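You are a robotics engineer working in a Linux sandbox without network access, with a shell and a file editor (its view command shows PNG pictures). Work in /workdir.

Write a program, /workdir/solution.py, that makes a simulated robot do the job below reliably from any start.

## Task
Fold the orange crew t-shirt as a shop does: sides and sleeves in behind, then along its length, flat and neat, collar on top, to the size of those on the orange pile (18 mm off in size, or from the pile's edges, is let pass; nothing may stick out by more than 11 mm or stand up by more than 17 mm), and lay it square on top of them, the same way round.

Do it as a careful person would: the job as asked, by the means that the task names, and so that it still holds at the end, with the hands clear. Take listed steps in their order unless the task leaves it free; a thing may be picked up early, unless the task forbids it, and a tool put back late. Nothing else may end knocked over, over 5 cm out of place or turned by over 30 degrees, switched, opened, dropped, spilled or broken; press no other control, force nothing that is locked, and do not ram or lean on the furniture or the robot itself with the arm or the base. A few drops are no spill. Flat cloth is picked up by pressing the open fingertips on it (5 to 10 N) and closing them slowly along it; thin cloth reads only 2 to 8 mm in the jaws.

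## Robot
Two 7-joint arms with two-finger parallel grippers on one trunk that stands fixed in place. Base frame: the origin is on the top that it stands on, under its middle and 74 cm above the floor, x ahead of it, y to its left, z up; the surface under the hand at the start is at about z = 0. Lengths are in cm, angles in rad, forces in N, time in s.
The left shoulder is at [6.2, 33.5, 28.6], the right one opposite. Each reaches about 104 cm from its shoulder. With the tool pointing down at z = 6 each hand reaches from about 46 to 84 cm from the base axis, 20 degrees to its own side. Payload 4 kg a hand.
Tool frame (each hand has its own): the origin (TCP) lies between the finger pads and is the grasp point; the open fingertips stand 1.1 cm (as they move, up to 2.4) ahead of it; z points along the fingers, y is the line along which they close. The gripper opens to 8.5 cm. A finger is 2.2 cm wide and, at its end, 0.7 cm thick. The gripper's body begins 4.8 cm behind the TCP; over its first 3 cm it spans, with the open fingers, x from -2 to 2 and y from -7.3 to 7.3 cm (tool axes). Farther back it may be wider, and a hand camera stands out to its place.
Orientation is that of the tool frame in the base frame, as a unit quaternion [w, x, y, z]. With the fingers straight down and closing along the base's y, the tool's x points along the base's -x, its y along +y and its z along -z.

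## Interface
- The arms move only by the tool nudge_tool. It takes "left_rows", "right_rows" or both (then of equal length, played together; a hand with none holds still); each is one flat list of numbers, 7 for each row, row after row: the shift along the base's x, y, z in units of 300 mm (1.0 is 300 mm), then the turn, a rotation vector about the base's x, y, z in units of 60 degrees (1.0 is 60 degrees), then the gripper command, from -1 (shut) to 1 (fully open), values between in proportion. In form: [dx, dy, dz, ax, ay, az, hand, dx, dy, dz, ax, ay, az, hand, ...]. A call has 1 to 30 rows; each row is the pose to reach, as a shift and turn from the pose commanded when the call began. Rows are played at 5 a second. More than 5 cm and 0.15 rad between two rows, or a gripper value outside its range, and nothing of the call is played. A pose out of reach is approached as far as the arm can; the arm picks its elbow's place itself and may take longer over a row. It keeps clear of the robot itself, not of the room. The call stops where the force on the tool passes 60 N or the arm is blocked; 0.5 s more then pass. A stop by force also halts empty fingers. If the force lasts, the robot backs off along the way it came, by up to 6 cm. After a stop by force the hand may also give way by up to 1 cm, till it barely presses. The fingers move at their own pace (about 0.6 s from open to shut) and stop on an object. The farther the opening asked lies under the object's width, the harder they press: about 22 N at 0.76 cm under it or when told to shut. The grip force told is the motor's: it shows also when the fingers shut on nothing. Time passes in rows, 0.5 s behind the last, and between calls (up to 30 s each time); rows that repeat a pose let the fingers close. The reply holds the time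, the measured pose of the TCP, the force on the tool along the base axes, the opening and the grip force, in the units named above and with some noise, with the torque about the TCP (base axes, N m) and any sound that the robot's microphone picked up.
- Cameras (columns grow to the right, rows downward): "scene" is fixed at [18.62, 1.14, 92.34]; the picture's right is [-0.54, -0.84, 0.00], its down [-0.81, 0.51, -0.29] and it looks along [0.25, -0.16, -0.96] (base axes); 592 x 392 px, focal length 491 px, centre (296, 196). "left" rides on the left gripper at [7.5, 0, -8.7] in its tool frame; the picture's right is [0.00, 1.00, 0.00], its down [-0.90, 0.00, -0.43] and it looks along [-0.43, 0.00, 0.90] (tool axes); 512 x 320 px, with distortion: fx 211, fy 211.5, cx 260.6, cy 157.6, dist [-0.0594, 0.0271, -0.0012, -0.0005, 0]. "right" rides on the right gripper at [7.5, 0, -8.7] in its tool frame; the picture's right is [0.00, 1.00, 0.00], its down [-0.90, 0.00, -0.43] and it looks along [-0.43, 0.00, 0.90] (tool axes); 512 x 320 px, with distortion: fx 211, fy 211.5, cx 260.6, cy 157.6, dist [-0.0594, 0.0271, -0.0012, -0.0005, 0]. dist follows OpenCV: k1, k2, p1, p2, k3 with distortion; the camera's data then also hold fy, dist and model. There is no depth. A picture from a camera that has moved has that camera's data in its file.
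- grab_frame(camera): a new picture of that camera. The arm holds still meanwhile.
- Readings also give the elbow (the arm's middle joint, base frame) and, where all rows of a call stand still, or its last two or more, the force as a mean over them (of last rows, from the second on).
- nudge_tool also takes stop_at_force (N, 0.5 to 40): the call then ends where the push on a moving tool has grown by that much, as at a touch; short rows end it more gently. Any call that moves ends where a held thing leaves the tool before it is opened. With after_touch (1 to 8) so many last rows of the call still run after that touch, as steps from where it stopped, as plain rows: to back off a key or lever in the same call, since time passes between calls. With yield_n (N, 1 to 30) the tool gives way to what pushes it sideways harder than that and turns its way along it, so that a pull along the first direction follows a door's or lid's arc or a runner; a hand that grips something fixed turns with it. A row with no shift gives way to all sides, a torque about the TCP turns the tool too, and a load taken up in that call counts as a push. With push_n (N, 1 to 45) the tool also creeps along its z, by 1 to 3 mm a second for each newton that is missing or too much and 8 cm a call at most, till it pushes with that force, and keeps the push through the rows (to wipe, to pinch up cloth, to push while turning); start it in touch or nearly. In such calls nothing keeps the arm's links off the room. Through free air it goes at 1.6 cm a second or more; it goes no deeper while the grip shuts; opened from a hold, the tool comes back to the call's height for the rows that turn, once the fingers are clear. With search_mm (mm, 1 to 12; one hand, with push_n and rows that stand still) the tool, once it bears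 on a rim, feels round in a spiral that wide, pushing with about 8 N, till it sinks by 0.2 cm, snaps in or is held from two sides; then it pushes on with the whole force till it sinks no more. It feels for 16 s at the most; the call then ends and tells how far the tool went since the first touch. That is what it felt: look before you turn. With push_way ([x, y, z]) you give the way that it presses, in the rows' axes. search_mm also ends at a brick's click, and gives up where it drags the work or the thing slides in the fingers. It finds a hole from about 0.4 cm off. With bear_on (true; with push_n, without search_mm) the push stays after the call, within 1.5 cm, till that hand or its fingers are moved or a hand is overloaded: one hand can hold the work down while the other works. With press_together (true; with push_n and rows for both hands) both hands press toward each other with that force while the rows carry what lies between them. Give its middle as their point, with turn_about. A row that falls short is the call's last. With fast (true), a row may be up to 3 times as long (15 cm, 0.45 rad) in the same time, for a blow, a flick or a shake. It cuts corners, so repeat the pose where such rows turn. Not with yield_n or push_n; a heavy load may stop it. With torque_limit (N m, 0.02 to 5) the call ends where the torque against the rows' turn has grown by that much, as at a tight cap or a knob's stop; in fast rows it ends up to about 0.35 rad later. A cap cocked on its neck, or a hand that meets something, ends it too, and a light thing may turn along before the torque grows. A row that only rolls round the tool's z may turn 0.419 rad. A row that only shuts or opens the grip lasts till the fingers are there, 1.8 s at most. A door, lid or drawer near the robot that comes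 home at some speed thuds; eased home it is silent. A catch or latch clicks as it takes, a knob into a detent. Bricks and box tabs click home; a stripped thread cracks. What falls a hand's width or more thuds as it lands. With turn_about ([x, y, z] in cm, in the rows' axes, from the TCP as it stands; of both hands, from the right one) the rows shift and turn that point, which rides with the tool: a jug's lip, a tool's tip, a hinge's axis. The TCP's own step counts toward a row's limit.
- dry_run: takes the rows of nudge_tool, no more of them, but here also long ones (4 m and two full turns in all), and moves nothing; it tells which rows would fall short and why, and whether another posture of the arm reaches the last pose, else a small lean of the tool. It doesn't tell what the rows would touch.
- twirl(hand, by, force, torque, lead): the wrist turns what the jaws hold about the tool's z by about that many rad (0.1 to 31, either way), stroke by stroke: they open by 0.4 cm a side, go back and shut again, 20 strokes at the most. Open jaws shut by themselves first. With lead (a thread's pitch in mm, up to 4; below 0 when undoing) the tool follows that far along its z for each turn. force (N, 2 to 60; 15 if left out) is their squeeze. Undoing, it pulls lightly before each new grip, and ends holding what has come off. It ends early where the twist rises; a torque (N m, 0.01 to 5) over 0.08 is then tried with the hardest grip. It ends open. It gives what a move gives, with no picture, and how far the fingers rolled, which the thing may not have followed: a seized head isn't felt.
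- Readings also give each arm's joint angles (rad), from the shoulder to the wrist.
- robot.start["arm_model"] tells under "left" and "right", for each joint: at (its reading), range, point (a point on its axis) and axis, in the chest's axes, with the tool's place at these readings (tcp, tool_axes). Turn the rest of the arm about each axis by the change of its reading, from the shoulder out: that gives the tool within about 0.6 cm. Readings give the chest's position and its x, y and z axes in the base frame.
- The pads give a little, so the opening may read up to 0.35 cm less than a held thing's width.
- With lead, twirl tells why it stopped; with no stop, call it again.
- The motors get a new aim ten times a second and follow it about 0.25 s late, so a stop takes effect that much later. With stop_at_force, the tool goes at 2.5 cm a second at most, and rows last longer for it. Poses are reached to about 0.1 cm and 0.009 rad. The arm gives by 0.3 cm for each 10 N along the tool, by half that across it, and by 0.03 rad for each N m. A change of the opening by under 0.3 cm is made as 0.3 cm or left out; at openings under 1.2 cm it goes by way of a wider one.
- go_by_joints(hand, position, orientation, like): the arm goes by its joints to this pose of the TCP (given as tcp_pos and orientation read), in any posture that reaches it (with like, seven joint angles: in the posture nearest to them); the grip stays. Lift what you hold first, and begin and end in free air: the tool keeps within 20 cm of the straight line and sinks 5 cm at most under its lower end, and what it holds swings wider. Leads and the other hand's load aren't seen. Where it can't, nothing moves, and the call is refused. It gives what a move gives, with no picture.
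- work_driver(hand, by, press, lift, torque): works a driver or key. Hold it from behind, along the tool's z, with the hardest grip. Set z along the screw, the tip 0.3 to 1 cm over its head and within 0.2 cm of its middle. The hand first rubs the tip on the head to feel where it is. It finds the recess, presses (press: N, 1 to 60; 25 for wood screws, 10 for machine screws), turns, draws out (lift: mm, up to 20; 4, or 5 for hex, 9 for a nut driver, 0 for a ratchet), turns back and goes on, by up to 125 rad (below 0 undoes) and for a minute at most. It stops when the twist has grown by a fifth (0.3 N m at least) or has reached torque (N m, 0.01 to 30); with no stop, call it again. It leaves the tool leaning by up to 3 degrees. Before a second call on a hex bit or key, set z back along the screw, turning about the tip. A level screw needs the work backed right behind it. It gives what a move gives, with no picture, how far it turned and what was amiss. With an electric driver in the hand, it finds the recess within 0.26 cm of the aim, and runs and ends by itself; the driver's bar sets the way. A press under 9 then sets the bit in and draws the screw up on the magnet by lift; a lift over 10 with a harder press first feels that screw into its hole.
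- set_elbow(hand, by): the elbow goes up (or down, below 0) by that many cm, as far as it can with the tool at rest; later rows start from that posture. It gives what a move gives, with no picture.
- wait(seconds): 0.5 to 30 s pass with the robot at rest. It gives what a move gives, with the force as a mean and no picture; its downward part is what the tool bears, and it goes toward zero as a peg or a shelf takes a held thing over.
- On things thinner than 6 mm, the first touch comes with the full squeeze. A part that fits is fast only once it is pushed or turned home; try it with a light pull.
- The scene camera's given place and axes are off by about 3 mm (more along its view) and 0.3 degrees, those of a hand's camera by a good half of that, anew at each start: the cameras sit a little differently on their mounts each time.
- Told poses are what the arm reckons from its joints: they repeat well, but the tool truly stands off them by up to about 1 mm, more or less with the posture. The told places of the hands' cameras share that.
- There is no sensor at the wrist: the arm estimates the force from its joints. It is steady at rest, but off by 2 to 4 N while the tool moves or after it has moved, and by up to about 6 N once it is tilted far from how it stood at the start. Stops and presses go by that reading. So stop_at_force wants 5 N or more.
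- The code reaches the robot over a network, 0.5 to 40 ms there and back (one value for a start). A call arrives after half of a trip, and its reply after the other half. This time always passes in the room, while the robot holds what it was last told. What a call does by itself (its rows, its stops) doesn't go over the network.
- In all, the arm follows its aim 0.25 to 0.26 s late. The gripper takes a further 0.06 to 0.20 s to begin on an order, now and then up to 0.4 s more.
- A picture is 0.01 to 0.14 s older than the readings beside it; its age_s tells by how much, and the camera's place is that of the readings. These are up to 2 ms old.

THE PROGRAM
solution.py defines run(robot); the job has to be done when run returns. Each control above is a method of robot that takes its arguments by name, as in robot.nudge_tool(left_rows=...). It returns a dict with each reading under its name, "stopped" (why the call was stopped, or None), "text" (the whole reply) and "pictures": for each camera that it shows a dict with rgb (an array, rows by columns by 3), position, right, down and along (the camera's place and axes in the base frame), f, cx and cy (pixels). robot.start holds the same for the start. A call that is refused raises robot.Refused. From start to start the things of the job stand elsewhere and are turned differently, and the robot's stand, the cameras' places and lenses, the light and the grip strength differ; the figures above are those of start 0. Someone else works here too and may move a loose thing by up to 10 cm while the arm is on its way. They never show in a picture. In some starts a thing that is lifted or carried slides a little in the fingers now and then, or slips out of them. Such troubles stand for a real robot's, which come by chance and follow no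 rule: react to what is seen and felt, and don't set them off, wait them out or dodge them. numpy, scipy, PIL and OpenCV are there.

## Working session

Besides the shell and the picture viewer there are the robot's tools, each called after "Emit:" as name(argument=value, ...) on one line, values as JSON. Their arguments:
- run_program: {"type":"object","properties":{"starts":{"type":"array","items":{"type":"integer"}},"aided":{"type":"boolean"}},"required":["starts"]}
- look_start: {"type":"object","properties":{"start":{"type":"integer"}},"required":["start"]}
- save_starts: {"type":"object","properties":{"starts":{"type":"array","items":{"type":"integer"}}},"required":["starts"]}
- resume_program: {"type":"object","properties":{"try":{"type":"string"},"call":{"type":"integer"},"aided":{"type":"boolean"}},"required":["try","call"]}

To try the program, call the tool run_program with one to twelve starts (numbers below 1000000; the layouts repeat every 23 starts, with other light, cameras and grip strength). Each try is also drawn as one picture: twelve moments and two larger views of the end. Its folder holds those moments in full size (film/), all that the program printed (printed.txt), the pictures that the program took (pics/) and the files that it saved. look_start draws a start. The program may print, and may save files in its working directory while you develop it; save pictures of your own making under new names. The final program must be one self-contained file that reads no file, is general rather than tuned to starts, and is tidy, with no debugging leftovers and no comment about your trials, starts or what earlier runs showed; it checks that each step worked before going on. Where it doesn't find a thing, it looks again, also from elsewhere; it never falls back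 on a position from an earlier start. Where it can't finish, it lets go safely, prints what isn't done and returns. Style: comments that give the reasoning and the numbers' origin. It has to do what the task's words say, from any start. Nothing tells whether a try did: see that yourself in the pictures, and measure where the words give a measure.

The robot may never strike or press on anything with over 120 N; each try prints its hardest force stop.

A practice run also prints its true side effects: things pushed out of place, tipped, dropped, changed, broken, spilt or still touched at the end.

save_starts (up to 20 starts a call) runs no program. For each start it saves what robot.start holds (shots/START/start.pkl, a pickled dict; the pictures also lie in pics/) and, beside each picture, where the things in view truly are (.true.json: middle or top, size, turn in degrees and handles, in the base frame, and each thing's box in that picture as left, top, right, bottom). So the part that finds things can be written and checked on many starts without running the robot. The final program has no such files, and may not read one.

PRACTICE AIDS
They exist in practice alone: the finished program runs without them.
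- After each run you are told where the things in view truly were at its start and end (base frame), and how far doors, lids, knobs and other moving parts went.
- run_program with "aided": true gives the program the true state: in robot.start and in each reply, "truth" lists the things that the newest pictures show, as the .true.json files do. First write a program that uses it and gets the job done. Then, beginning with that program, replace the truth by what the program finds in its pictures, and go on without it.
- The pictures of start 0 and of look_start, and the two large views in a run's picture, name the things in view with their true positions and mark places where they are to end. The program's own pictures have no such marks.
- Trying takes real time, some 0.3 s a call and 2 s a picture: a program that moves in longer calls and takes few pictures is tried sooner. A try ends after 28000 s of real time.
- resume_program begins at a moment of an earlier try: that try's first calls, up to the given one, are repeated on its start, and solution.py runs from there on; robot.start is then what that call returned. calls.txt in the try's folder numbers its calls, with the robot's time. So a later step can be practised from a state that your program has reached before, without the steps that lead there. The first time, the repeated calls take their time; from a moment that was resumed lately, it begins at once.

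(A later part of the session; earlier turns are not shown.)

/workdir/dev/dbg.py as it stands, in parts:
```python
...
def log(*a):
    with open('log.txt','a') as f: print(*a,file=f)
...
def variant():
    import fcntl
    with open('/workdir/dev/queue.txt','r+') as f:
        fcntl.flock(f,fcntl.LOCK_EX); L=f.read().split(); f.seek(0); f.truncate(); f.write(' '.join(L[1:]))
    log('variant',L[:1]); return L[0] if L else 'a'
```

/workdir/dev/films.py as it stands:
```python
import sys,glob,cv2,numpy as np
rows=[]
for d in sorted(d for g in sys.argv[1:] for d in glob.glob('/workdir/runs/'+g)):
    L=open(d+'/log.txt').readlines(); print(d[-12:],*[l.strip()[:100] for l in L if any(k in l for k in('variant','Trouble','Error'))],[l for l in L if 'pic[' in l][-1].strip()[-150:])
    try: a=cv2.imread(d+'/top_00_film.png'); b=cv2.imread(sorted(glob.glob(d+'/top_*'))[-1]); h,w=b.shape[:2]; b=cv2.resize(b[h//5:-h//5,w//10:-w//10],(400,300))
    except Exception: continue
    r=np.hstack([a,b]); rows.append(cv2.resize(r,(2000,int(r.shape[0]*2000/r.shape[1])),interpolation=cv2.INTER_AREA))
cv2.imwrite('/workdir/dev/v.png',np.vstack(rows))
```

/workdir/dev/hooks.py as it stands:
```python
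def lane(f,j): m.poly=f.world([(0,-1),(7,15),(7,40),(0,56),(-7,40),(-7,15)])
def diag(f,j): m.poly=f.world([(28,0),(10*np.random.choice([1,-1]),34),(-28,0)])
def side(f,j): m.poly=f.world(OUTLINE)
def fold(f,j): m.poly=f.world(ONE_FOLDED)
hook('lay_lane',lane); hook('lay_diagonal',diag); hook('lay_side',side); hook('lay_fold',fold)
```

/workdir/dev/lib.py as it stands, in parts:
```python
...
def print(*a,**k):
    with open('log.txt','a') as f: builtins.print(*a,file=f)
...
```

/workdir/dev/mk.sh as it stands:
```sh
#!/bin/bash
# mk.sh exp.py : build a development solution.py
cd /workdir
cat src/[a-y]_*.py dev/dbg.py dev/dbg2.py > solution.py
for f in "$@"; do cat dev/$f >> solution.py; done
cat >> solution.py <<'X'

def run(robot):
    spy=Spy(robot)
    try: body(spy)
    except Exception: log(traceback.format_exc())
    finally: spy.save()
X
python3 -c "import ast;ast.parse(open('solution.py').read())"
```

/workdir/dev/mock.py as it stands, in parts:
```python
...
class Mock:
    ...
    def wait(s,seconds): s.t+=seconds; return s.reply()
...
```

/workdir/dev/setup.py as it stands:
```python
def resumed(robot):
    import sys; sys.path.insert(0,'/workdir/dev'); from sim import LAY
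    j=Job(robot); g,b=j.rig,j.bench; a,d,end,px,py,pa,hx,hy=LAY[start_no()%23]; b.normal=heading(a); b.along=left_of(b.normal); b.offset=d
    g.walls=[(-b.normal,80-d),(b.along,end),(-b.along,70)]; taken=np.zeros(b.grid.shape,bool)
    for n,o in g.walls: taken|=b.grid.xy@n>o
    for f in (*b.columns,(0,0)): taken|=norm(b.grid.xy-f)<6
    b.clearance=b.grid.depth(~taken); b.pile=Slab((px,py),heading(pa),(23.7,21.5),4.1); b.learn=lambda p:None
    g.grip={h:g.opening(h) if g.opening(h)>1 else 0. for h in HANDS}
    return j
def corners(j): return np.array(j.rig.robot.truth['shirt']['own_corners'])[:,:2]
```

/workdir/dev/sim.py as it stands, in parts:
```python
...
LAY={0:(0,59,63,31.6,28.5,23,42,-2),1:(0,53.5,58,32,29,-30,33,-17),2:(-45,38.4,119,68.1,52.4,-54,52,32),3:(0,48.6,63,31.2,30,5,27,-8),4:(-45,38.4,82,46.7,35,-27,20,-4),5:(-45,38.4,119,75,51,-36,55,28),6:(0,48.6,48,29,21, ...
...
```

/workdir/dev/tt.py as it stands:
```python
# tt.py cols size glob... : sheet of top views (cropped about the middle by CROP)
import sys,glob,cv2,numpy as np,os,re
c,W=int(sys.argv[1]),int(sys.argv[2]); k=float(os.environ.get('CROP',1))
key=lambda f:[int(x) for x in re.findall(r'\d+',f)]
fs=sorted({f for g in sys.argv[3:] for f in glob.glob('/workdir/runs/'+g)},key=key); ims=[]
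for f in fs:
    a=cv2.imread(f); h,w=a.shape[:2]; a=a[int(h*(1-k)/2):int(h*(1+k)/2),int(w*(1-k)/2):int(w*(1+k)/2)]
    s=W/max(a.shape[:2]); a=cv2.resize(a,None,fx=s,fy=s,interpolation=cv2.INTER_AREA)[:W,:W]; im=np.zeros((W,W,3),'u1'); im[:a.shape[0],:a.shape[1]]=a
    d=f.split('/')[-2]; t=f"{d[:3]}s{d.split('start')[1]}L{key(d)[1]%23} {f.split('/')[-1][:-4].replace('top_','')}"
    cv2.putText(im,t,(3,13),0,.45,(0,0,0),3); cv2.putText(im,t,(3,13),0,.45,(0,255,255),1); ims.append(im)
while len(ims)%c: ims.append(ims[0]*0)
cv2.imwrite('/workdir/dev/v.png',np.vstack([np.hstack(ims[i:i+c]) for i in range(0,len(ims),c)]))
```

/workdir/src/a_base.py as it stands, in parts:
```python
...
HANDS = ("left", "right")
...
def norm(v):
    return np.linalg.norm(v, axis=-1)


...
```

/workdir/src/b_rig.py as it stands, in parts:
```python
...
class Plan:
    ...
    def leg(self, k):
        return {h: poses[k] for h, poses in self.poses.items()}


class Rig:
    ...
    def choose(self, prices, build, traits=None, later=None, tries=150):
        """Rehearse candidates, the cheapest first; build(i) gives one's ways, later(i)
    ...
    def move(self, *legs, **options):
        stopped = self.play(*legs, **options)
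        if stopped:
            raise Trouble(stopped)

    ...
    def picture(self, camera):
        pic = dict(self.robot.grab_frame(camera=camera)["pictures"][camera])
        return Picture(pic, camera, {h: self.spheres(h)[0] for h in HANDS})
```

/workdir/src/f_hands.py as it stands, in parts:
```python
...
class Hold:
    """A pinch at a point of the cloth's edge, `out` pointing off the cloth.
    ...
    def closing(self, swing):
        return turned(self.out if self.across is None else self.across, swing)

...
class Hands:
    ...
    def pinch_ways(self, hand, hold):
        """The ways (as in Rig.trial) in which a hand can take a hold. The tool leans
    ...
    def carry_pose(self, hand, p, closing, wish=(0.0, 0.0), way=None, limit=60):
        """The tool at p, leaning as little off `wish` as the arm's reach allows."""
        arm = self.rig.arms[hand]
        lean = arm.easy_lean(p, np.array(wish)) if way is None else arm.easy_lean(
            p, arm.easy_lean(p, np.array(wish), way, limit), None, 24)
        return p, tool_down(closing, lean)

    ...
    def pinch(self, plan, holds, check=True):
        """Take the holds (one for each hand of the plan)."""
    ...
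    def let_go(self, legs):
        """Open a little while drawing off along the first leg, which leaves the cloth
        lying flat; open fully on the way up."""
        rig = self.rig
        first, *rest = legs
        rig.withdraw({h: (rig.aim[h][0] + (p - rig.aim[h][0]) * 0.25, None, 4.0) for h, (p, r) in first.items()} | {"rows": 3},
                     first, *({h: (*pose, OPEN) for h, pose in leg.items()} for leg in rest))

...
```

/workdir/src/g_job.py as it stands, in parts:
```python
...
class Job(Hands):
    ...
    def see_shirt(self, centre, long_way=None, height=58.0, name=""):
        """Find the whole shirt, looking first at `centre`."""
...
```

View /workdir/dev/v.png

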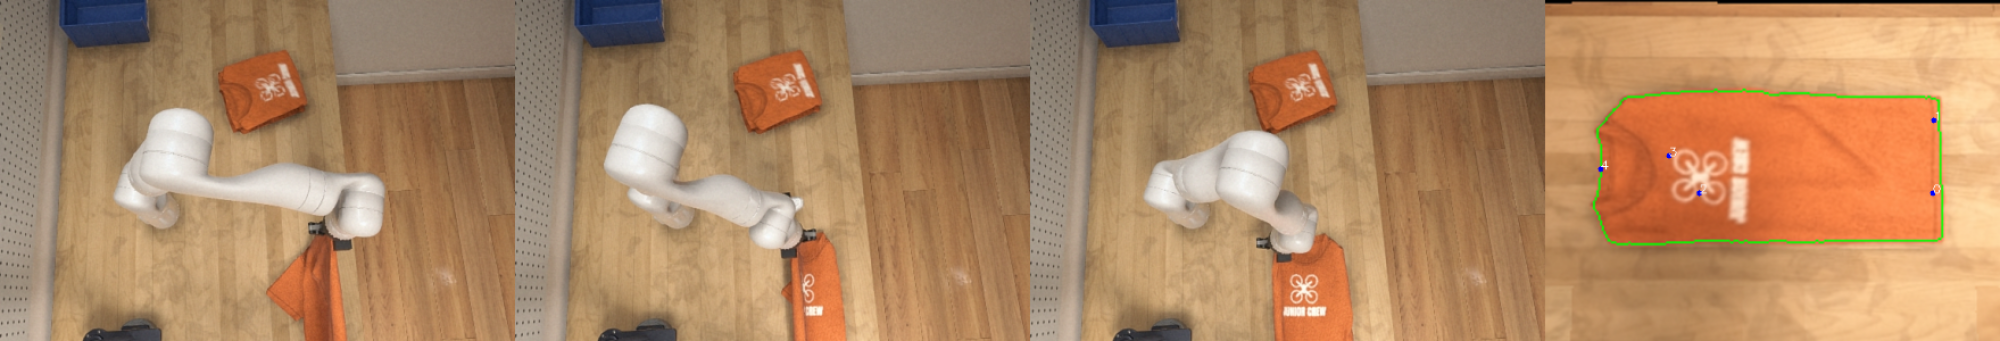

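```bash
cd /workdir; ls runs/038*/ runs/038*/film; cat runs/038*/calls.txt | tail -8; cp runs/038*/top_01* dev/v.png; cat dev/exp2.py; cat dev/exp5.py; cat dev/exp4.py
```

```text
runs/038_start60/:
calls.txt
film
film.png
log.txt
pics
pics.pkl
printed.txt
solution.py
states.pkl
top_00_film.png
top_01_21.png

runs/038_start60/film:
00_191s.png
01_201s.png
02_201s.png
03_213s.png
04_221s.png
05_221s.png
06_223s.png
07_223s.png
08_224s.png
09_238s.png
10_238s.png
11_244s.png
102 227.1 s nudge_tool
103 231.4 s go_by_joints
104 237.6 s go_by_joints
105 237.6 s grab_frame
106 237.7 s grab_frame
107 242.0 s go_by_joints
108 242.0 s grab_frame
109 243.6 s wait
def packet(g,target,name):
    grid,mask=look(g,target,45,name=name)
    o=grid.outline(mask); (cx,cy),(w,h),a=cv2.minAreaRect(o.astype('f4')); log('rect',np.round([cx,cy,w,h,a],1)); log(g.robot.truth['shirt'])
    return np.array([cx,cy]),a,(w+.8,h+.8),o
def trailer(c0,t0,c1,t1,r,L=18.,n=14,k=1.):
    a0,a1=c0-(L-r)*heading(t0),c1-(L-r)*heading(t1); m=norm(a1-a0)*k; s=np.linspace(0,1,n)[:,None]
    B=[a0,a0+heading(t0)*m/3,a1-heading(t1)*m/3,a1]
    a=(1-s)**3*B[0]+3*s*(1-s)**2*B[1]+3*s*s*(1-s)*B[2]+s**3*B[3]; d=unit((1-s)**2*(B[1]-B[0])+2*s*(1-s)*(B[2]-B[1])+s*s*(B[3]-B[2]))
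    return a+L*d,d
def pull(g,edge,out,P,D,Z,w=6.5,bite=4.,zend=0.):
    path=[(at(p,z+fingertip(0)),wrap(bearing(d)-bearing(out)),(0,0),left_of(d)) for p,d,z in zip(P,D,Z)]
    plan,legs=job(g,[(edge,out)],[path],w,bite,hands=[('left',)])
    g.move(*legs); h='left'; p,r=g.aim[h]; d=at(D[-1])
    g.robot.tag='let go'
    p=tcp_for(at(P[-1],zend+.7),r,0)
    g.move({h:(p,),'rows':2},{h:(tcp_for(at(P[-1],zend+.7),r,5)+d*2.5,None,5.),'rows':4},{h:(p+d*4+UP*2,)},{h:(p+d*4+UP*10,None,OPEN)})

def press_move(g,c,yaw,base,shift,turn,force):
    h='left'; pl=[{h:[(at(c,base+10),tool_down(heading(yaw+f))),(at(c,base+2),tool_down(heading(yaw+f))),(at(c+shift,base+2),tool_down(heading(yaw+f+turn)))]} for f in(0,180)]
    i,q,_=g.choose(pl); g.begin(pl[i],q); pp=pl[i][h]; g.robot.tag='press'
    g.move({h:(at(c,1.1+base+2.5),None,OPEN)}); f0=g.force(h)[2]; z=2.5
    while g.force(h)[2]-f0<force and z>.2:
        z-=.6 if z>1.5 else .3; g.move({h:(at(c,1.1+base+z),)})
    g.move({h:(at(c+shift,1.1+base+z),pp[2][1]),'step':.8}); g.move({h:(at(c+shift,base+10),)})
def body(g):
    v=variant(); C=np.array([35.8,67.7]); A=17.
    def heights(P,top=6.):
        d=np.maximum(abs((P-C)@heading(A))-12.2,abs((P-C)@heading(A+90))-10.75)
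        return np.interp(d,[5,18],[top,2.])
    if v=='d':
        press_move(g,C-heading(A)*2,A+90,4.1,heading(A)*3,0,3); look1(g,'left',C,5,name='slide')
        press_move(g,C,A,4.1,np.zeros(2),-15,3); look1(g,'left',C,5,name='twist')
        press_move(g,C,A,4.1,heading(A+90)*3,0,6); look1(g,'left',C,5,name='slide2')
        return
    c,a,size,o=packet(g,[44,-12],'p0'); t=a+90*round((90-a)/90)
    if v=='e':
        press_move(g,c,t+90,0,np.array([-8,15.]),-60,4); c,a,size,o=packet(g,c+[-8,15],'p1'); t=a+90*round((45-a)/90)
        e=heading(t+138); edge=o[np.argmax(o@e)]+e*.4
        P,D=trailer(c,t+138,C,A+138,norm(edge-c)-5.5+2.7); pull(g,edge,e,P,D,heights(P,7),bite=5.5,w=8,zend=4.1)
    look1(g,'left',C,5,name='end')
def shove(j,spots,closing,ends,turn,force=5):
    g=j.rig
    def build(i):
        return {h:[(0,[(at(s,11),r),(at(s,2),r),(at(e,2),spin(UP,turn)@r),(at(e,11),spin(UP,turn)@r)],None) for r in (tool_down(closing*f,g.arms[h].easy_lean(at((s+e)/2,2),way=left_of(closing),limit=30)) for f in(1,-1))] for h,s,e in zip(orders[i],spots,ends)}
    orders=list(itertools.permutations(HANDS,len(spots))); i,plan=g.choose([0,0],build); g.begin(plan); hs=orders[i]
    z={h:2.5 for h in hs}; leg=lambda k:{h:(at(plan.poses[h][k][0],1.1+z[h]),plan.poses[h][k][1]) for h in hs}
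    g.move(leg(1)); f0={h:g.force(h)[2] for h in hs}
    while True:
        go=[h for h in hs if g.force(h)[2]-f0[h]<force and z[h]>0]
        if not go: break
        for h in go: z[h]-=.6 if z[h]>1.5 else .25
        g.move(leg(1))
    g.move(leg(2)|{'step':1.}); g.withdraw(plan.leg(3))
def body(robot):
    v=variant(); j=resumed(robot); F=34.7
    if v in 'abc':
        cloth=j.see_shirt(np.array([40,0.]),name='before'); C=corners(j); log(C)
        def tip(): return Hold(corners(j)[3]+(-.3,0),(-1,0),2.5,4.5,swings=(0,30,-30)),np.array([2*F-19.3,12.8])
        def hem(k=1.5): return Hold(corners(j)[0]+(-.3,k),(-1,0),2.5,4.5,swings=(0,30,-30)),np.array([2*F-28.6,C[0,1]+k])
        if v=='c':
            H,T=zip(tip(),hem(8)); j.flip(H,T,12,.8,25)
        else:
            for k,f in enumerate((tip,hem) if v=='a' else (hem,tip)):
                H,T=f(); j.check_edge=lambda *a:0; j.flip([H],[T],12,.8,25)
                if k==0: j.see_shirt(np.array([42,0.]),name='first')
        j.see_shirt(np.array([44,0.]),name=v,height=50)
    else:
        s=Frame((45,0),heading(85),heading(175)); e=Frame((35,-10),heading(60),heading(150))
        if v=='d': P=[(13,0),(-13,0)]; shove(j,s.world(P),s.second,e.world(P),-25)
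        if v=='e': shove(j,s.world([(-17,0)]),s.second,s.world([(-32,6)]),-12)
        j.see_shirt(np.array([40,-10.]),name=v,height=50)
    robot.wait(seconds=.5)
def body(robot):
    j=Job(robot); c=j.survey(); log('walls',[round(o) for n,o in j.rig.walls])
    cloth=j.see_shirt(c,name='heap'); j.plan_lays(); j.note('planned',0)
    f=j.lay_lane(j.corner(cloth,.3*norm(cloth.rim-cloth.centre)))
    for k in range(2):
        cloth=j.see_shirt(f.world((0,27)),f.second,name='lane')
        far=j.corner(cloth,norm(cloth.rim-f.origin)); near=j.corner(cloth,norm(cloth.rim-far.point)); log('LEN',norm(far.point-near.point))
        if k==1 or norm(far.point-near.point)>54: break
        f=j.lay_lane(far)
    f=j.lay_diagonal([far,near])
    cloth=j.see_shirt(f.world((0,14)),f.first,name='diag')
    tip=j.corner(cloth,cloth.rim@f.second); sg=np.sign(f.local(tip.point)[0]); hem=j.corner(cloth,sg*cloth.rim@f.first)
    log('SIDE',tip.point,hem.point,norm(tip.point-hem.point))
    s=j.lay_side(tip,hem)
    cloth=j.see_shirt(s.world((24,0)),name='side')
    if 'Sim' in str(type(robot.robot)):
        s=j.lay_fold(Frame(s.origin,s.first,-s.second)); j.poly=s.world(ONE_FOLDED)
        H=[h.placed(s) for h in side_holds(TIP*MIRROR,HEM*MIRROR)]; j.check_edge=lambda *a:0
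        j.flip(H,[s.world(s.local(h.point)*MIRROR-(0,2*FOLD)) for h in H],12,.8,25)
        H=[h.placed(s) for h in collar_holds()]; j.poly=s.world(STRIP)
        j.flip(H,[s.world(s.local(h.point)*(0,1)) for h in H],8,1.9,0)
```

View /workdir/dev/v.png

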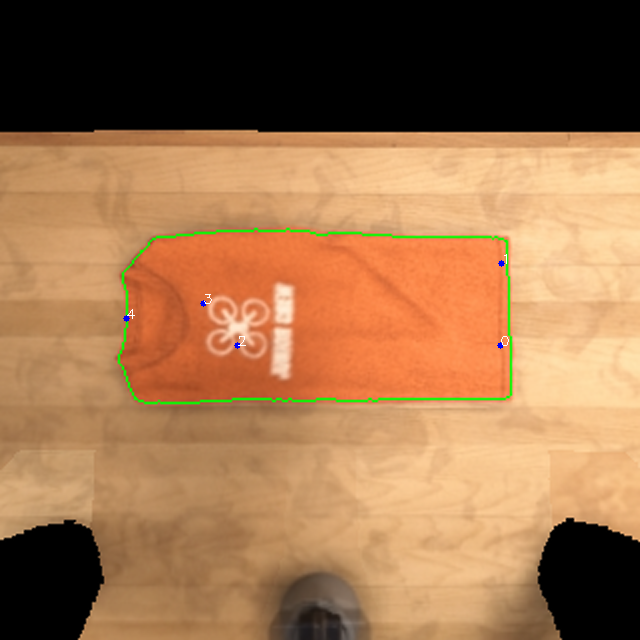

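```bash
cd /workdir; cat dev/sim.py | cut -c1-400; cat dev/mockres.py; cat dev/mock.py | cut -c1-260; cat dev/t11.py | head -12 | cut -c1-300
```

```text
# sim.py layouts : run solution.py on the kinematic mock with drawn pictures
import sys,os,time; sys.path.insert(0,'/workdir/dev')
from mock import Mock
import numpy as np,cv2,json
from scipy.spatial.transform import Rotation
LAY={0:(0,59,63,31.6,28.5,23,42,-2),1:(0,53.5,58,32,29,-30,33,-17),2:(-45,38.4,119,68.1,52.4,-54,52,32),3:(0,48.6,63,31.2,30,5,27,-8),4:(-45,38.4,82,46.7,35,-27,20,-4),5:(-45,38.4,119,75,51,-36,55,28),6:(0,48.6,48,29,21,6,27,-27),7:(-45,38.4,107,70.7,48.5,-40,42,21),8:(0,38.6,123,15,86,6,17,58),9:(-45,33.4,98,51.9,40.8,-71,36,14),10:(-45,43.5,108,69.5,47.1,-12,38,12),11:(-45,33.4,106,53,46,-28,41,
class Sim(Mock):
    def __init__(s,ns,L):
        super().__init__(ns,L,Sim.draw); a,s.d,s.end,px,py,pa,hx,hy=LAY[L]; H=ns['heading']; s.n=H(a); s.pile=ns['Slab']((px,py),H(pa),(23.7,21.5),4.1)
        s.poly=np.array([hx,hy])+H(np.arange(0,360,40))*np.array([13,9,10,9,11,9,10,8,9])[:,None]; s.slab=None; s.z=0; s.rays={}
    def set_elbow(s,hand,by):
        p,R=s.A[hand].forward(s.q[hand])[:2]; s.q[hand]=s.A[hand].postures(p,R,np.array([.2])); return s.reply()
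    def reply(s):
        r=super().reply()
        for h in s.A: r[h+'_elbow']=s.A[h].forward(s.q[h])[2][0,3].tolist()
        return r
    def draw(s,cam):
        d=dict(s.start['pictures'][cam]); ns=s.ns
        if cam!='scene':
            p,R=(v[0] for v in s.A[cam].forward(s.q[cam])[:2])
            d.update(position=p+R@[7.5,0,-8.7],right=R@[0,1,0],down=R@[-.902,0,-.432],along=R@[-.432,0,.902],dist=[0]*5)
        h,w=d['rgb'].shape[:2]; v,u=np.mgrid[:h,:w]
        ray=((u-d['cx'])/d['f'])[...,None]*d['right']+((v-d['cy'])/d.get('fy',d['f']))[...,None]*d['down']+d['along']; e=np.array(d['position'])
        hit=lambda z:e[:2]+ray[...,:2]*((z-e[2])/np.minimum(ray[...,2],-1e-2))[...,None]
        xy=hit(0); im=np.zeros((h,w,3),'f4'); im[:]=(190,152,108); dep=s.d-xy@s.n
        im[dep<0]=(185,136,93); im[(dep>82)|(xy@ns['left_of'](s.n)>s.end)]=(150,135,125)
        def slab(S,z):
            im[S.distance(hit(z-1.7 if z>3 else .5))<0]=(205,105,58); k=ns['print_pattern'](S.local(hit(z-.6)))[...,None]; im[:]=im*(1-k)+k*np.array([235,215,200])
        slab(s.pile,4.1)
        if s.poly is not None:
            m=np.zeros((1000,1000),'u1'); cv2.fillPoly(m,[np.round((s.poly[:,::-1]+100)*4).astype('i4')],1); i=np.clip(np.round((hit(.5)+100)*4),0,999).astype(int)
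            im[m[i[...,0],i[...,1]]>0]=(205,105,58)
        if s.slab is not None: slab(s.slab,s.slab.top)
        if getattr(s,'marks',None) is not None: k=ns['print_pattern'](s.marks.local(hit(.5)))[...,None]; im[:]=im*(1-k)+k*np.array([235,215,200])
        d['rgb']=im.astype('u1'); return d
def go(L):
    os.makedirs(f'/tmp/mock_start{L}',exist_ok=True); os.chdir(f'/tmp/mock_start{L}'); os.system('rm -f *')
    ns={}; exec(compile(open('/workdir/solution.py').read(),'solution.py','exec'),ns); m=Sim(ns,L); J=ns['Job']
    def hook(name,f):
        if not hasattr(J,name): return
        old=getattr(J,name)
        def new(self,*a,**k):
            r=old(self,*a,**k); f(r,self); return r
        setattr(J,name,new)
    exec(open('/workdir/dev/hooks.py').read(),{**ns,'hook':hook,'m':m})
    t=time.time(); ns['run'](m)
    L_=open('log.txt').readlines(); pat=sys.argv[2].split(',') if len(sys.argv)>2 else ['NOTE lay']
    return f'== {L} {time.time()-t:.0f}s\n'+''.join(l[:220].rstrip()+'\n' for l in L_ if any(p in l for p in pat))+(''.join(L_[-3:-2]) if any('Traceback' in l for l in L_) else '')
if __name__=='__main__':
    from multiprocessing import Pool
    Ls=range(23) if sys.argv[1]=='all' else [int(x) for x in sys.argv[1].split(',')]
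    with Pool(2) as p:
        for r in p.imap(go,Ls): print(r,end='',flush=True)
# quick run of an experiment on the mock
import sys,os; sys.path.insert(0,'/workdir/dev'); from sim import *
L=int(sys.argv[1]); os.makedirs(f'/tmp/mock_start{L}',exist_ok=True); os.chdir(f'/tmp/mock_start{L}')
for v in sys.argv[2:]:
    os.system('rm -f *'); ns={}; exec(compile(open('/workdir/solution.py').read(),'solution.py','exec'),ns); ns['variant']=lambda:v; m=Sim(ns,L); m.poly=np.array([[56,24],[56,-23],[29,-23],[29,5],[21,13],[35,24.]]); ns['run'](m); print(v,''.join(l[:200] for l in open('log.txt').readlines()[-3:]))
# kinematic stand-in for the robot, to catch coding errors before a real try
import pickle,sys,os,numpy as np
from scipy.spatial.transform import Rotation
class Mock:
    class Refused(Exception): pass
    def __init__(s,ns,start=0,render=None):
        import json
        s.start=pickle.load(open(f'/workdir/shots/{start}/start.pkl','rb')); s.ns=ns; s.render=render
        s.start['truth']=sum([json.load(open(f'/workdir/shots/{start}/pics/000_{c}.true.json'))['things'] for c in('scene','left','right')],[])
        s.A={h:ns['Arm'](s.start,h) for h in('left','right')}; s.q={h:np.array([s.start[h+'_joint angles']]) for h in s.A}; s.w={h:8.5 for h in s.A}; s.t=0
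    def reply(s):
        r={'time':round(s.t,1),'stopped':None,'text':''}
        for h in s.A:
            p,R=(v[0] for v in s.A[h].forward(s.q[h])[:2]); x,y,z,w=Rotation.from_matrix(R).as_quat()
            r.update({h+'_tcp_pos':p.tolist(),h+'_orientation':[w,x,y,z],h+'_joint angles':s.q[h][0].tolist(),h+'_opening':max(s.w[h],.4),h+'_wrist_force':[0,0,0],h+'_finger_force':20})
        return r
    def nudge_tool(s,left_rows=None,right_rows=None,**k):
        for h,rows in(('left',left_rows),('right',right_rows)):
            if rows is None: continue
            rows=np.reshape(rows,(-1,7)); assert len(rows)<=30
            p,R=(v[0] for v in s.A[h].forward(s.q[h])[:2])
            for row in rows:
                s.q[h]=s.A[h].follow(s.q[h],(p+row[:3]*30)[None],(Rotation.from_rotvec(row[3:6]*np.pi/3).as_matrix()@R)[None],4); s.w[h]=(row[6]+1)*4.25
            n=len(rows)
        s.t+=n*.2+.5
        return s.reply()
    def go_by_joints(s,hand,position,orientation,like):
        s.t+=1+2.2*np.abs(s.q[hand]-like).max(); s.q[hand]=np.array([like]); return s.reply()
    def wait(s,seconds): s.t+=seconds; return s.reply()
    def grab_frame(s,camera):
        return {'pictures':{camera:s.render(s,camera) if s.render else s.start['pictures'][camera]}}
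if __name__=='__main__':
    os.makedirs('/tmp/mock_start0',exist_ok=True); os.chdir('/tmp/mock_start0'); open('log.txt','w')
    ns={}; exec(compile(open('/workdir/solution.py').read(),'solution.py','exec'),ns); ns['run'](Mock(ns))
    print(''.join(l[:160].rstrip()+'\n' for l in open('log.txt').readlines()[-14:]))
from data import *
import sim
def truebench(L):
    g=rig(L); a,d,end,px,py,pa,hx,hy=sim.LAY[L]; b=Bench(g); b.normal=heading(a); b.along=left_of(b.normal); b.offset=d
    g.walls=[(-b.normal,80-d),(b.along,end),(-b.along,70)]
    taken=np.zeros(b.grid.shape,bool)
    for n,o in g.walls: taken|=b.grid.xy@n>o
    for f,r in zip((*b.columns,(0,0)),(5,5,5.5)): taken|=norm(b.grid.xy-f)<r
    b.clearance=b.grid.depth(~taken); b.pile=Slab((px,py),heading(pa),(23.7,21.5),4.1)
    return g,b
def ease(g,h,xy,z,way,wish=0,lim=35):
    lam=np.radians(np.linspace(-lim,lim,9))
```

```bash
cd /workdir; python3 - <<'X'
import sys; sys.path.insert(0,'dev')
from sim import LAY
import numpy as np
for L,(a,d,end,px,py,pa,hx,hy) in LAY.items():
    n=np.array([np.cos(np.radians(a)),np.sin(np.radians(a))]); P=np.array([px,py]); e=P+12*np.array([np.cos(np.radians(pa)),np.sin(np.radians(pa))])
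    print(L,'edge',a,d,'end',end,'pile',px,py,pa,'depth',round(d-P@n,1),'fold edge dist L/R',round(np.linalg.norm(e-[6.2,33.5])),round(np.linalg.norm(e-[6.2,-33.5])),'heap',hx,hy)
X
cat > dev/exp8.py <<'X'
def film(j,h='scene'):
    p=j.rig.picture(h); j.frames.append(cv2.resize(p.rgb,(453,300),interpolation=cv2.INTER_AREA)); cv2.imwrite('top_00_film.png',np.hstack(j.frames)[:,:,::-1])
def carry(j,holds,paths,way):
    def build(i):
        B={}
        for h,H,P in zip(orders[i],holds,paths):
            B[h]=[(price,poses+[j.carry_pose(h,np.array(p,float),H.closing(0)*n[1],np.array(n[2])+way*l,None) for p,l in P],n) for price,poses,n in j.pinch_ways(h,H)]
        return B
    orders=list(itertools.permutations(HANDS,len(holds))); i,plan=j.rig.choose([0,0],build); log('NOTE',orders[i],plan.cost,plan.notes)
    j.pinch(plan,dict(zip(orders[i],holds)),False); return plan
def half(j,xs,w=5.,y0=.5,lean=15,zl=4.2):
    g=j.rig; c=37.1
    holds=[Hold((c+x,y0),(0,1),0,w,(0,1),splays=[(-np.sign(x)*l,0) for l in((-8,4,16,26) if x else (0,))]) for x in xs]
    P=lambda x:[((c+x,y0,8),0),((c+x,y0+3,20),0),((c+x,y0+6,29),0),((c+x,y0-8,18),0),((c+x,y0-22,zl),lean),((c+x,y0-26,zl+1.5),lean),((c+x,y0-26,14),0)]
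    plan=carry(j,holds,[P(x) for x in xs],np.array([0,1.]))
    g.move(*(plan.leg(k) for k in(2,3,4))); film(j); g.move(plan.leg(5)); film(j); g.move(plan.leg(6)); film(j); j.let_go([plan.leg(7),plan.leg(8)])
def body(robot):
    v=variant(); j=resumed(robot); g=j.rig; j.frames=[]
    if v=='a': half(j,(7.3,-7.3))
    if v=='b': half(j,(0,))
    if v=='c': half(j,(7.3,-7.3),8.)
    j.see_shirt(np.array([37,-10.]),name=v,height=45)
    robot.wait(seconds=.5)
X
dev/mk.sh setup.py exp8.py; export OMP_NUM_THREADS=1; python3 dev/mockres.py 14 a b; grep NOTE /tmp/mock_start14/log.txt; echo "a b c" > dev/queue.txt
```

```text
0 edge 0 59 end 63 pile 31.6 28.5 23 depth 27.4 fold edge dist L/R 36 76 heap 42 -2
1 edge 0 53.5 end 58 pile 32 29 -30 depth 21.5 fold edge dist L/R 38 67 heap 33 -17
2 edge -45 38.4 end 119 pile 68.1 52.4 -54 depth 27.3 fold edge dist L/R 70 103 heap 52 32
3 edge 0 48.6 end 63 pile 31.2 30 5 depth 17.4 fold edge dist L/R 37 74 heap 27 -8
4 edge -45 38.4 end 82 pile 46.7 35 -27 depth 30.1 fold edge dist L/R 51 81 heap 20 -4
5 edge -45 38.4 end 119 pile 75 51 -36 depth 21.4 fold edge dist L/R 79 110 heap 55 28
6 edge 0 48.6 end 48 pile 29 21 6 depth 19.6 fold edge dist L/R 37 66 heap 27 -27
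7 edge -45 38.4 end 107 pile 70.7 48.5 -40 depth 22.7 fold edge dist L/R 74 105 heap 42 21
8 edge 0 38.6 end 123 pile 15 86 6 depth 23.6 fold edge dist L/R 58 123 heap 17 58
9 edge -45 33.4 end 98 pile 51.9 40.8 -71 depth 25.6 fold edge dist L/R 50 80 heap 36 14
10 edge -45 43.5 end 108 pile 69.5 47.1 -12 depth 27.7 fold edge dist L/R 76 108 heap 38 12
11 edge -45 33.4 end 106 pile 53 46 -28 depth 28.5 fold edge dist L/R 58 94 heap 41 15
12 edge -45 43.5 end 113 pile 72 53 -50 depth 30.1 fold edge dist L/R 74 107 heap 48 19
13 edge -45 33.4 end 115 pile 60 53.3 -52 depth 28.7 fold edge dist L/R 62 99 heap 52 23
14 edge 0 58.6 end 104 pile 35.8 67.7 17 depth 22.8 fold edge dist L/R 56 112 heap 40 40
15 edge -45 38.4 end 102 pile 54.4 37.1 -66 depth 26.2 fold edge dist L/R 54 80 heap 37 11
16 edge -45 33.4 end 117 pile 67.7 53.9 -37 depth 23.6 fold edge dist L/R 72 107 heap 47 30
17 edge -45 33.4 end 117 pile 72 58 -36 depth 23.5 fold edge dist L/R 77 113 heap 56 38
18 edge 0 53.6 end 48 pile 24.3 13.8 1 depth 29.3 fold edge dist L/R 36 56 heap 31 -23
19 edge 0 53.6 end 68 pile 34.4 38.7 -23 depth 19.2 fold edge dist L/R 39 78 heap 32 3
20 edge -45 38.4 end 112 pile 66.6 41.2 -19 depth 20.4 fold edge dist L/R 72 101 heap 47 24
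21 edge -45 38.4 end 83 pile 43.6 28.3 -71 depth 27.6 fold edge dist L/R 44 65 heap 27 0
22 edge -45 38.4 end 112 pile 67.5 50.9 -30 depth 26.7 fold edge dist L/R 73 106 heap 46 12
a SEE a area 1329 print 0 unseen 0.0 centre [42.   0.8]
#23 wait  t=32.1 real=0 l:[36.0, 12.8, 35.1] F[0, 0, 0] o8.5 r:[47.6, -11.2, 35.1] F[0, 0, 0] o8.5 
END real 2 sim 32.1

b SEE b area 1326 print 0 unseen 0.0 centre [41.9  0.8]
#22 wait  t=30.7 real=0 l:[35.4, 12.8, 35.1] F[0, 0, 0] o8.5 r:[35.4, -11.2, 35.1] F[0, 0, 0] o8.5 
END real 2 sim 30.7

NOTE ('left',) 0.03205769096620609 {'left': (0, -1, (np.float64(0.0), np.float64(0.0)))}
```

Emit:
resume_program(try="038_start60", call=109, aided=true)

```text
start 60: the program ran to its end; ended at 284 s after 19 calls; force stops 0; side effects: none; picture: runs/039_start60/film.png
truly, at the start (base frame, cm): orange crew t-shirt middle [39.8, 39.5, 3.0], its own corners (two of the hem, then the upper outer ends) [[47.7, 38.4, 0.2], [40.6, 42.5, 0.5], [40.0, 48.2, 0.1], [46.3, 31.3, 0.1]], the middle of its top edge [29.7, 40.8, 0.9], 18% lying open; folded orange t-shirt middle [35.8, 67.7, 3.1], turned 107.0 degrees; folded orange t-shirt middle [34.8, 66.4, 1.0], turned 105.0 degrees
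truly, at the end (base frame, cm): orange crew t-shirt middle [36.4, -13.0, 1.2], its own corners (two of the hem, then the upper outer ends) [[30.0, -2.9, 0.5], [44.3, -2.7, 1.3], [42.0, -7.5, 1.0], [36.3, -7.5, 1.3]], the middle of its top edge [36.5, 0.1, 0.3], 32% lying open
```

Emit:
resume_program(try="038_start60", call=109, aided=true)

```text
start 60: the program ran to its end; ended at 272 s after 18 calls; force stops 0; side effects: none; picture: runs/040_start60/film.png
truly, at the start (base frame, cm): orange crew t-shirt middle [39.8, 39.5, 3.0], its own corners (two of the hem, then the upper outer ends) [[47.7, 38.4, 0.2], [40.6, 42.5, 0.5], [40.0, 48.2, 0.1], [46.3, 31.3, 0.1]], the middle of its top edge [29.7, 40.8, 0.9], 18% lying open; folded orange t-shirt middle [35.8, 67.7, 3.1], turned 107.0 degrees; folded orange t-shirt middle [34.8, 66.4, 1.0], turned 105.0 degrees
truly, at the end (base frame, cm): orange crew t-shirt middle [36.3, -8.7, 2.1], its own corners (two of the hem, then the upper outer ends) [[27.3, -1.7, 0.1], [42.2, -4.3, 0.6], [39.9, 0.0, 0.1], [31.4, 1.8, 1.1]], the middle of its top edge [38.0, 1.8, 0.2], 26% lying open
```

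Emit:
resume_program(try="038_start60", call=109, aided=true)

```text
start 60: the program ran to its end; ended at 282 s after 19 calls; force stops 0; side effects: none; picture: runs/041_start60/film.png
truly, at the start (base frame, cm): orange crew t-shirt middle [39.8, 39.5, 3.0], its own corners (two of the hem, then the upper outer ends) [[47.7, 38.4, 0.2], [40.6, 42.5, 0.5], [40.0, 48.2, 0.1], [46.3, 31.3, 0.1]], the middle of its top edge [29.7, 40.8, 0.9], 18% lying open; folded orange t-shirt middle [35.8, 67.7, 3.1], turned 107.0 degrees; folded orange t-shirt middle [34.8, 66.4, 1.0], turned 105.0 degrees
truly, at the end (base frame, cm): orange crew t-shirt middle [36.6, -13.8, 1.3], its own corners (two of the hem, then the upper outer ends) [[31.5, -5.3, 0.7], [45.8, -3.2, 1.3], [39.9, -9.7, 1.5], [38.0, -9.1, 1.5]], the middle of its top edge [36.8, -0.8, 0.2], 31% lying open
```

```bash
cd /workdir; python3 dev/films.py '039*' '04[01]*'
```

```text
/039_start60 variant ['a'] #18 pic[4] right  [[30.0, -2.9, 0.5], [44.3, -2.7, 1.3], [42.0, -7.5, 1.0], [36.3, -7.5, 1.3]] [36.5, 0.1, 0.3] 0.32 4.0
/040_start60 variant ['b'] #17 pic[4] right  [[27.3, -1.7, 0.1], [42.2, -4.3, 0.6], [39.9, 0.0, 0.1], [31.4, 1.8, 1.1]] [38.0, 1.8, 0.2] 0.26 5.6
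/041_start60 variant ['c'] #18 pic[4] right  [[31.5, -5.3, 0.7], [45.8, -3.2, 1.3], [39.9, -9.7, 1.5], [38.0, -9.1, 1.5]] [36.8, -0.8, 0.2] 0.31 4.2
```

View /workdir/dev/v.png

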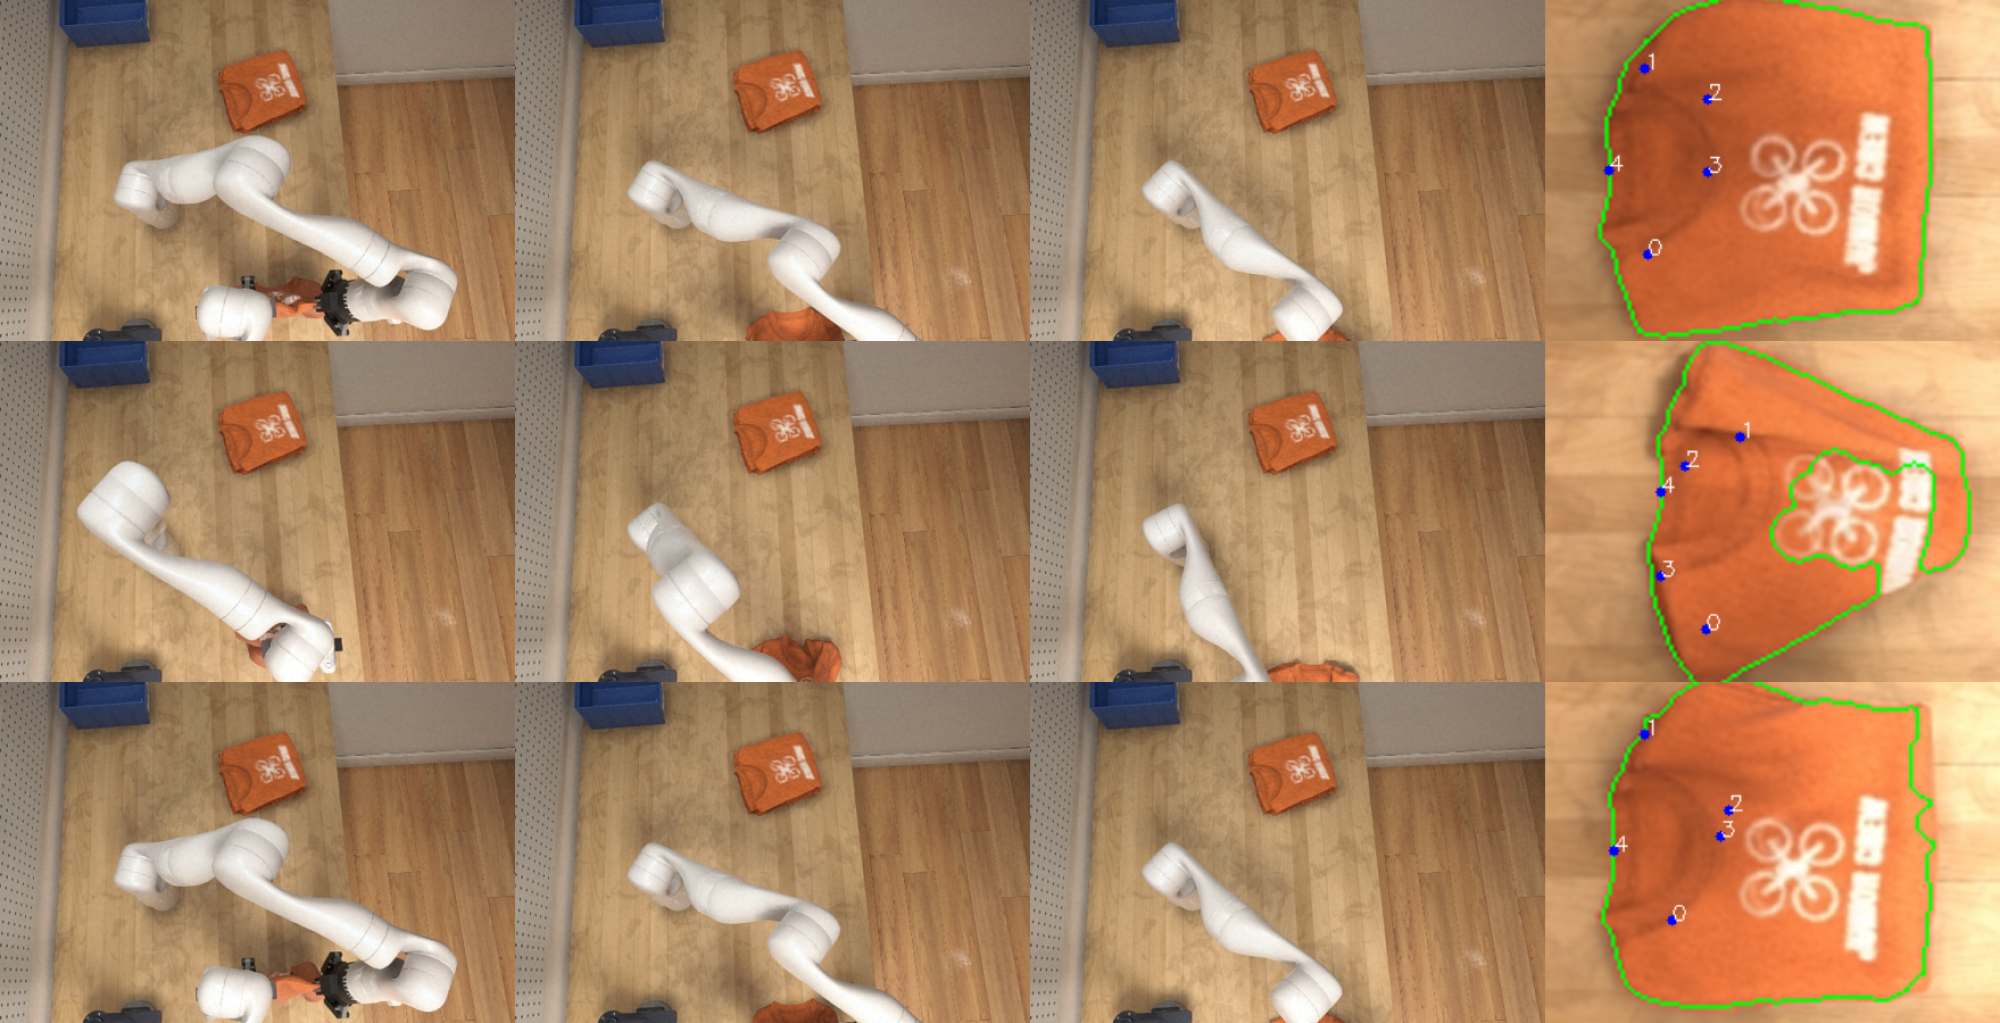

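```bash
cd /workdir; for r in 039 041; do grep -E '^#[3-9] |^#1[0-2] ' runs/${r}*/log.txt | cut -c1-200; done; CROP=.8 python3 dev/tt.py 3 560 '039*/top_01*' '041*/top_01*' '018*/top_*'; ls runs/018*/
```

```text
#3 nudge  t=257.5 real=6 l:[45.3, 0.5, 2.7] F[-0.9, 2.7, 4.6] o5.04 r:[29.7, 0.5, 2.6] F[0.0, 1.0, 6.7] o5.04 
#4 nudge  t=260.7 real=26 l:[45.5, 0.4, 3.0] F[0.2, 4.2, 5.8] o0.53 r:[29.7, 0.6, 2.9] F[0.8, 1.1, 7.1] o0.71 
#5 nudge  t=263.4 real=19 l:[44.4, 6.5, 28.9] F[0.7, 1.7, -0.6] o0.53 r:[29.8, 6.5, 29.0] F[0.3, 1.7, -0.3] o0.67 
#6 pic[0] scene  [[30.2, 5.4, 5.2], [43.4, 6.2, 4.7], [42.4, 8.2, 11.3], [36.2, 7.7, 11.2]] [36.5, 11.0, 4.6] 0.12 28.6
#7 nudge  t=265.5 real=15 l:[44.5, -7.4, 18.1] F[-0.2, 1.5, -0.6] o0.53 r:[29.8, -7.5, 18.0] F[0.6, 2.4, 1.1] o0.67 
#8 pic[1] scene  [[30.2, 0.0, 0.4], [44.6, 0.0, 1.4], [41.9, -3.9, 1.4], [36.5, -3.8, 1.3]] [36.2, 4.6, 0.2] 0.19 18.0
#9 nudge  t=267.2 real=14 l:[44.4, -21.4, 4.2] F[-0.1, 1.8, -1.4] o0.53 r:[29.8, -21.5, 4.2] F[1.3, 2.6, 1.1] o0.67 
#10 pic[2] scene  [[30.5, -2.4, 0.5], [44.7, -2.7, 1.4], [42.3, -7.3, 1.1], [36.6, -7.2, 1.3]] [37.0, 0.4, 0.3] 0.3 4.3
#11 nudge  t=269.6 real=14 l:[44.4, -22.5, 4.6] F[0.7, 1.0, -0.4] o4.03 r:[29.8, -22.5, 4.6] F[-0.4, 2.7, 0.4] o3.97 
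#12 nudge  t=270.5 real=5 l:[44.4, -25.5, 5.7] F[0.2, 1.7, -1.0] o4.03 r:[29.8, -25.5, 5.7] F[0.7, 3.6, 0.2] o3.97 
#3 nudge  t=256.7 real=6 l:[45.0, 0.4, 2.0] F[-1.4, 1.8, 3.3] o8.08 r:[29.8, 0.5, 1.7] F[1.6, 3.6, 6.3] o8.08 
#4 nudge  t=259.1 real=16 l:[45.5, 0.4, 3.0] F[1.9, 3.0, 5.0] o0.8 r:[29.8, 0.6, 2.9] F[-0.7, 1.0, 10.0] o0.76 
#5 nudge  t=261.8 real=18 l:[44.4, 6.4, 28.9] F[0.6, 2.3, -1.0] o0.76 r:[29.9, 6.4, 28.9] F[2.1, 1.1, 0.0] o0.76 
#6 pic[0] scene  [[31.7, 5.2, 6.9], [43.7, 5.8, 5.6], [38.8, 6.3, 12.7], [37.9, 7.1, 13.4]] [36.7, 8.8, 5.5] 0.09 29.9
#7 nudge  t=264.0 real=14 l:[44.4, -7.4, 17.9] F[-0.8, 2.9, -0.7] o0.76 r:[29.8, -7.5, 18.0] F[1.0, 1.8, 1.2] o0.76 
#8 pic[1] scene  [[31.7, -3.8, 0.6], [45.9, -2.8, 1.0], [39.2, -7.2, 1.6], [38.0, -6.4, 2.4]] [36.6, 2.0, 0.2] 0.15 19.1
#9 nudge  t=265.7 real=13 l:[44.4, -21.4, 4.1] F[-0.2, 1.9, -1.3] o0.76 r:[29.8, -21.4, 4.2] F[-0.1, 2.6, 2.0] o0.76 
#10 pic[2] scene  [[31.5, -5.3, 0.7], [45.8, -3.2, 1.4], [39.9, -9.8, 1.6], [38.0, -9.2, 1.5]] [36.8, -0.9, 0.2] 0.28 5.3
#11 nudge  t=267.6 real=11 l:[44.4, -22.5, 4.6] F[-0.1, 2.1, 0.0] o4.03 r:[29.8, -22.4, 4.6] F[-0.2, 2.7, -0.5] o4.03 
#12 nudge  t=268.4 real=6 l:[44.4, -25.5, 5.7] F[-0.3, 1.8, -1.0] o4.03 r:[29.8, -25.4, 5.7] F[-0.3, 3.0, 1.0] o4.03 
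calls.txt
film
film.png
log.txt
pics
pics.pkl
printed.txt
solution.py
top_01_e28.png
```

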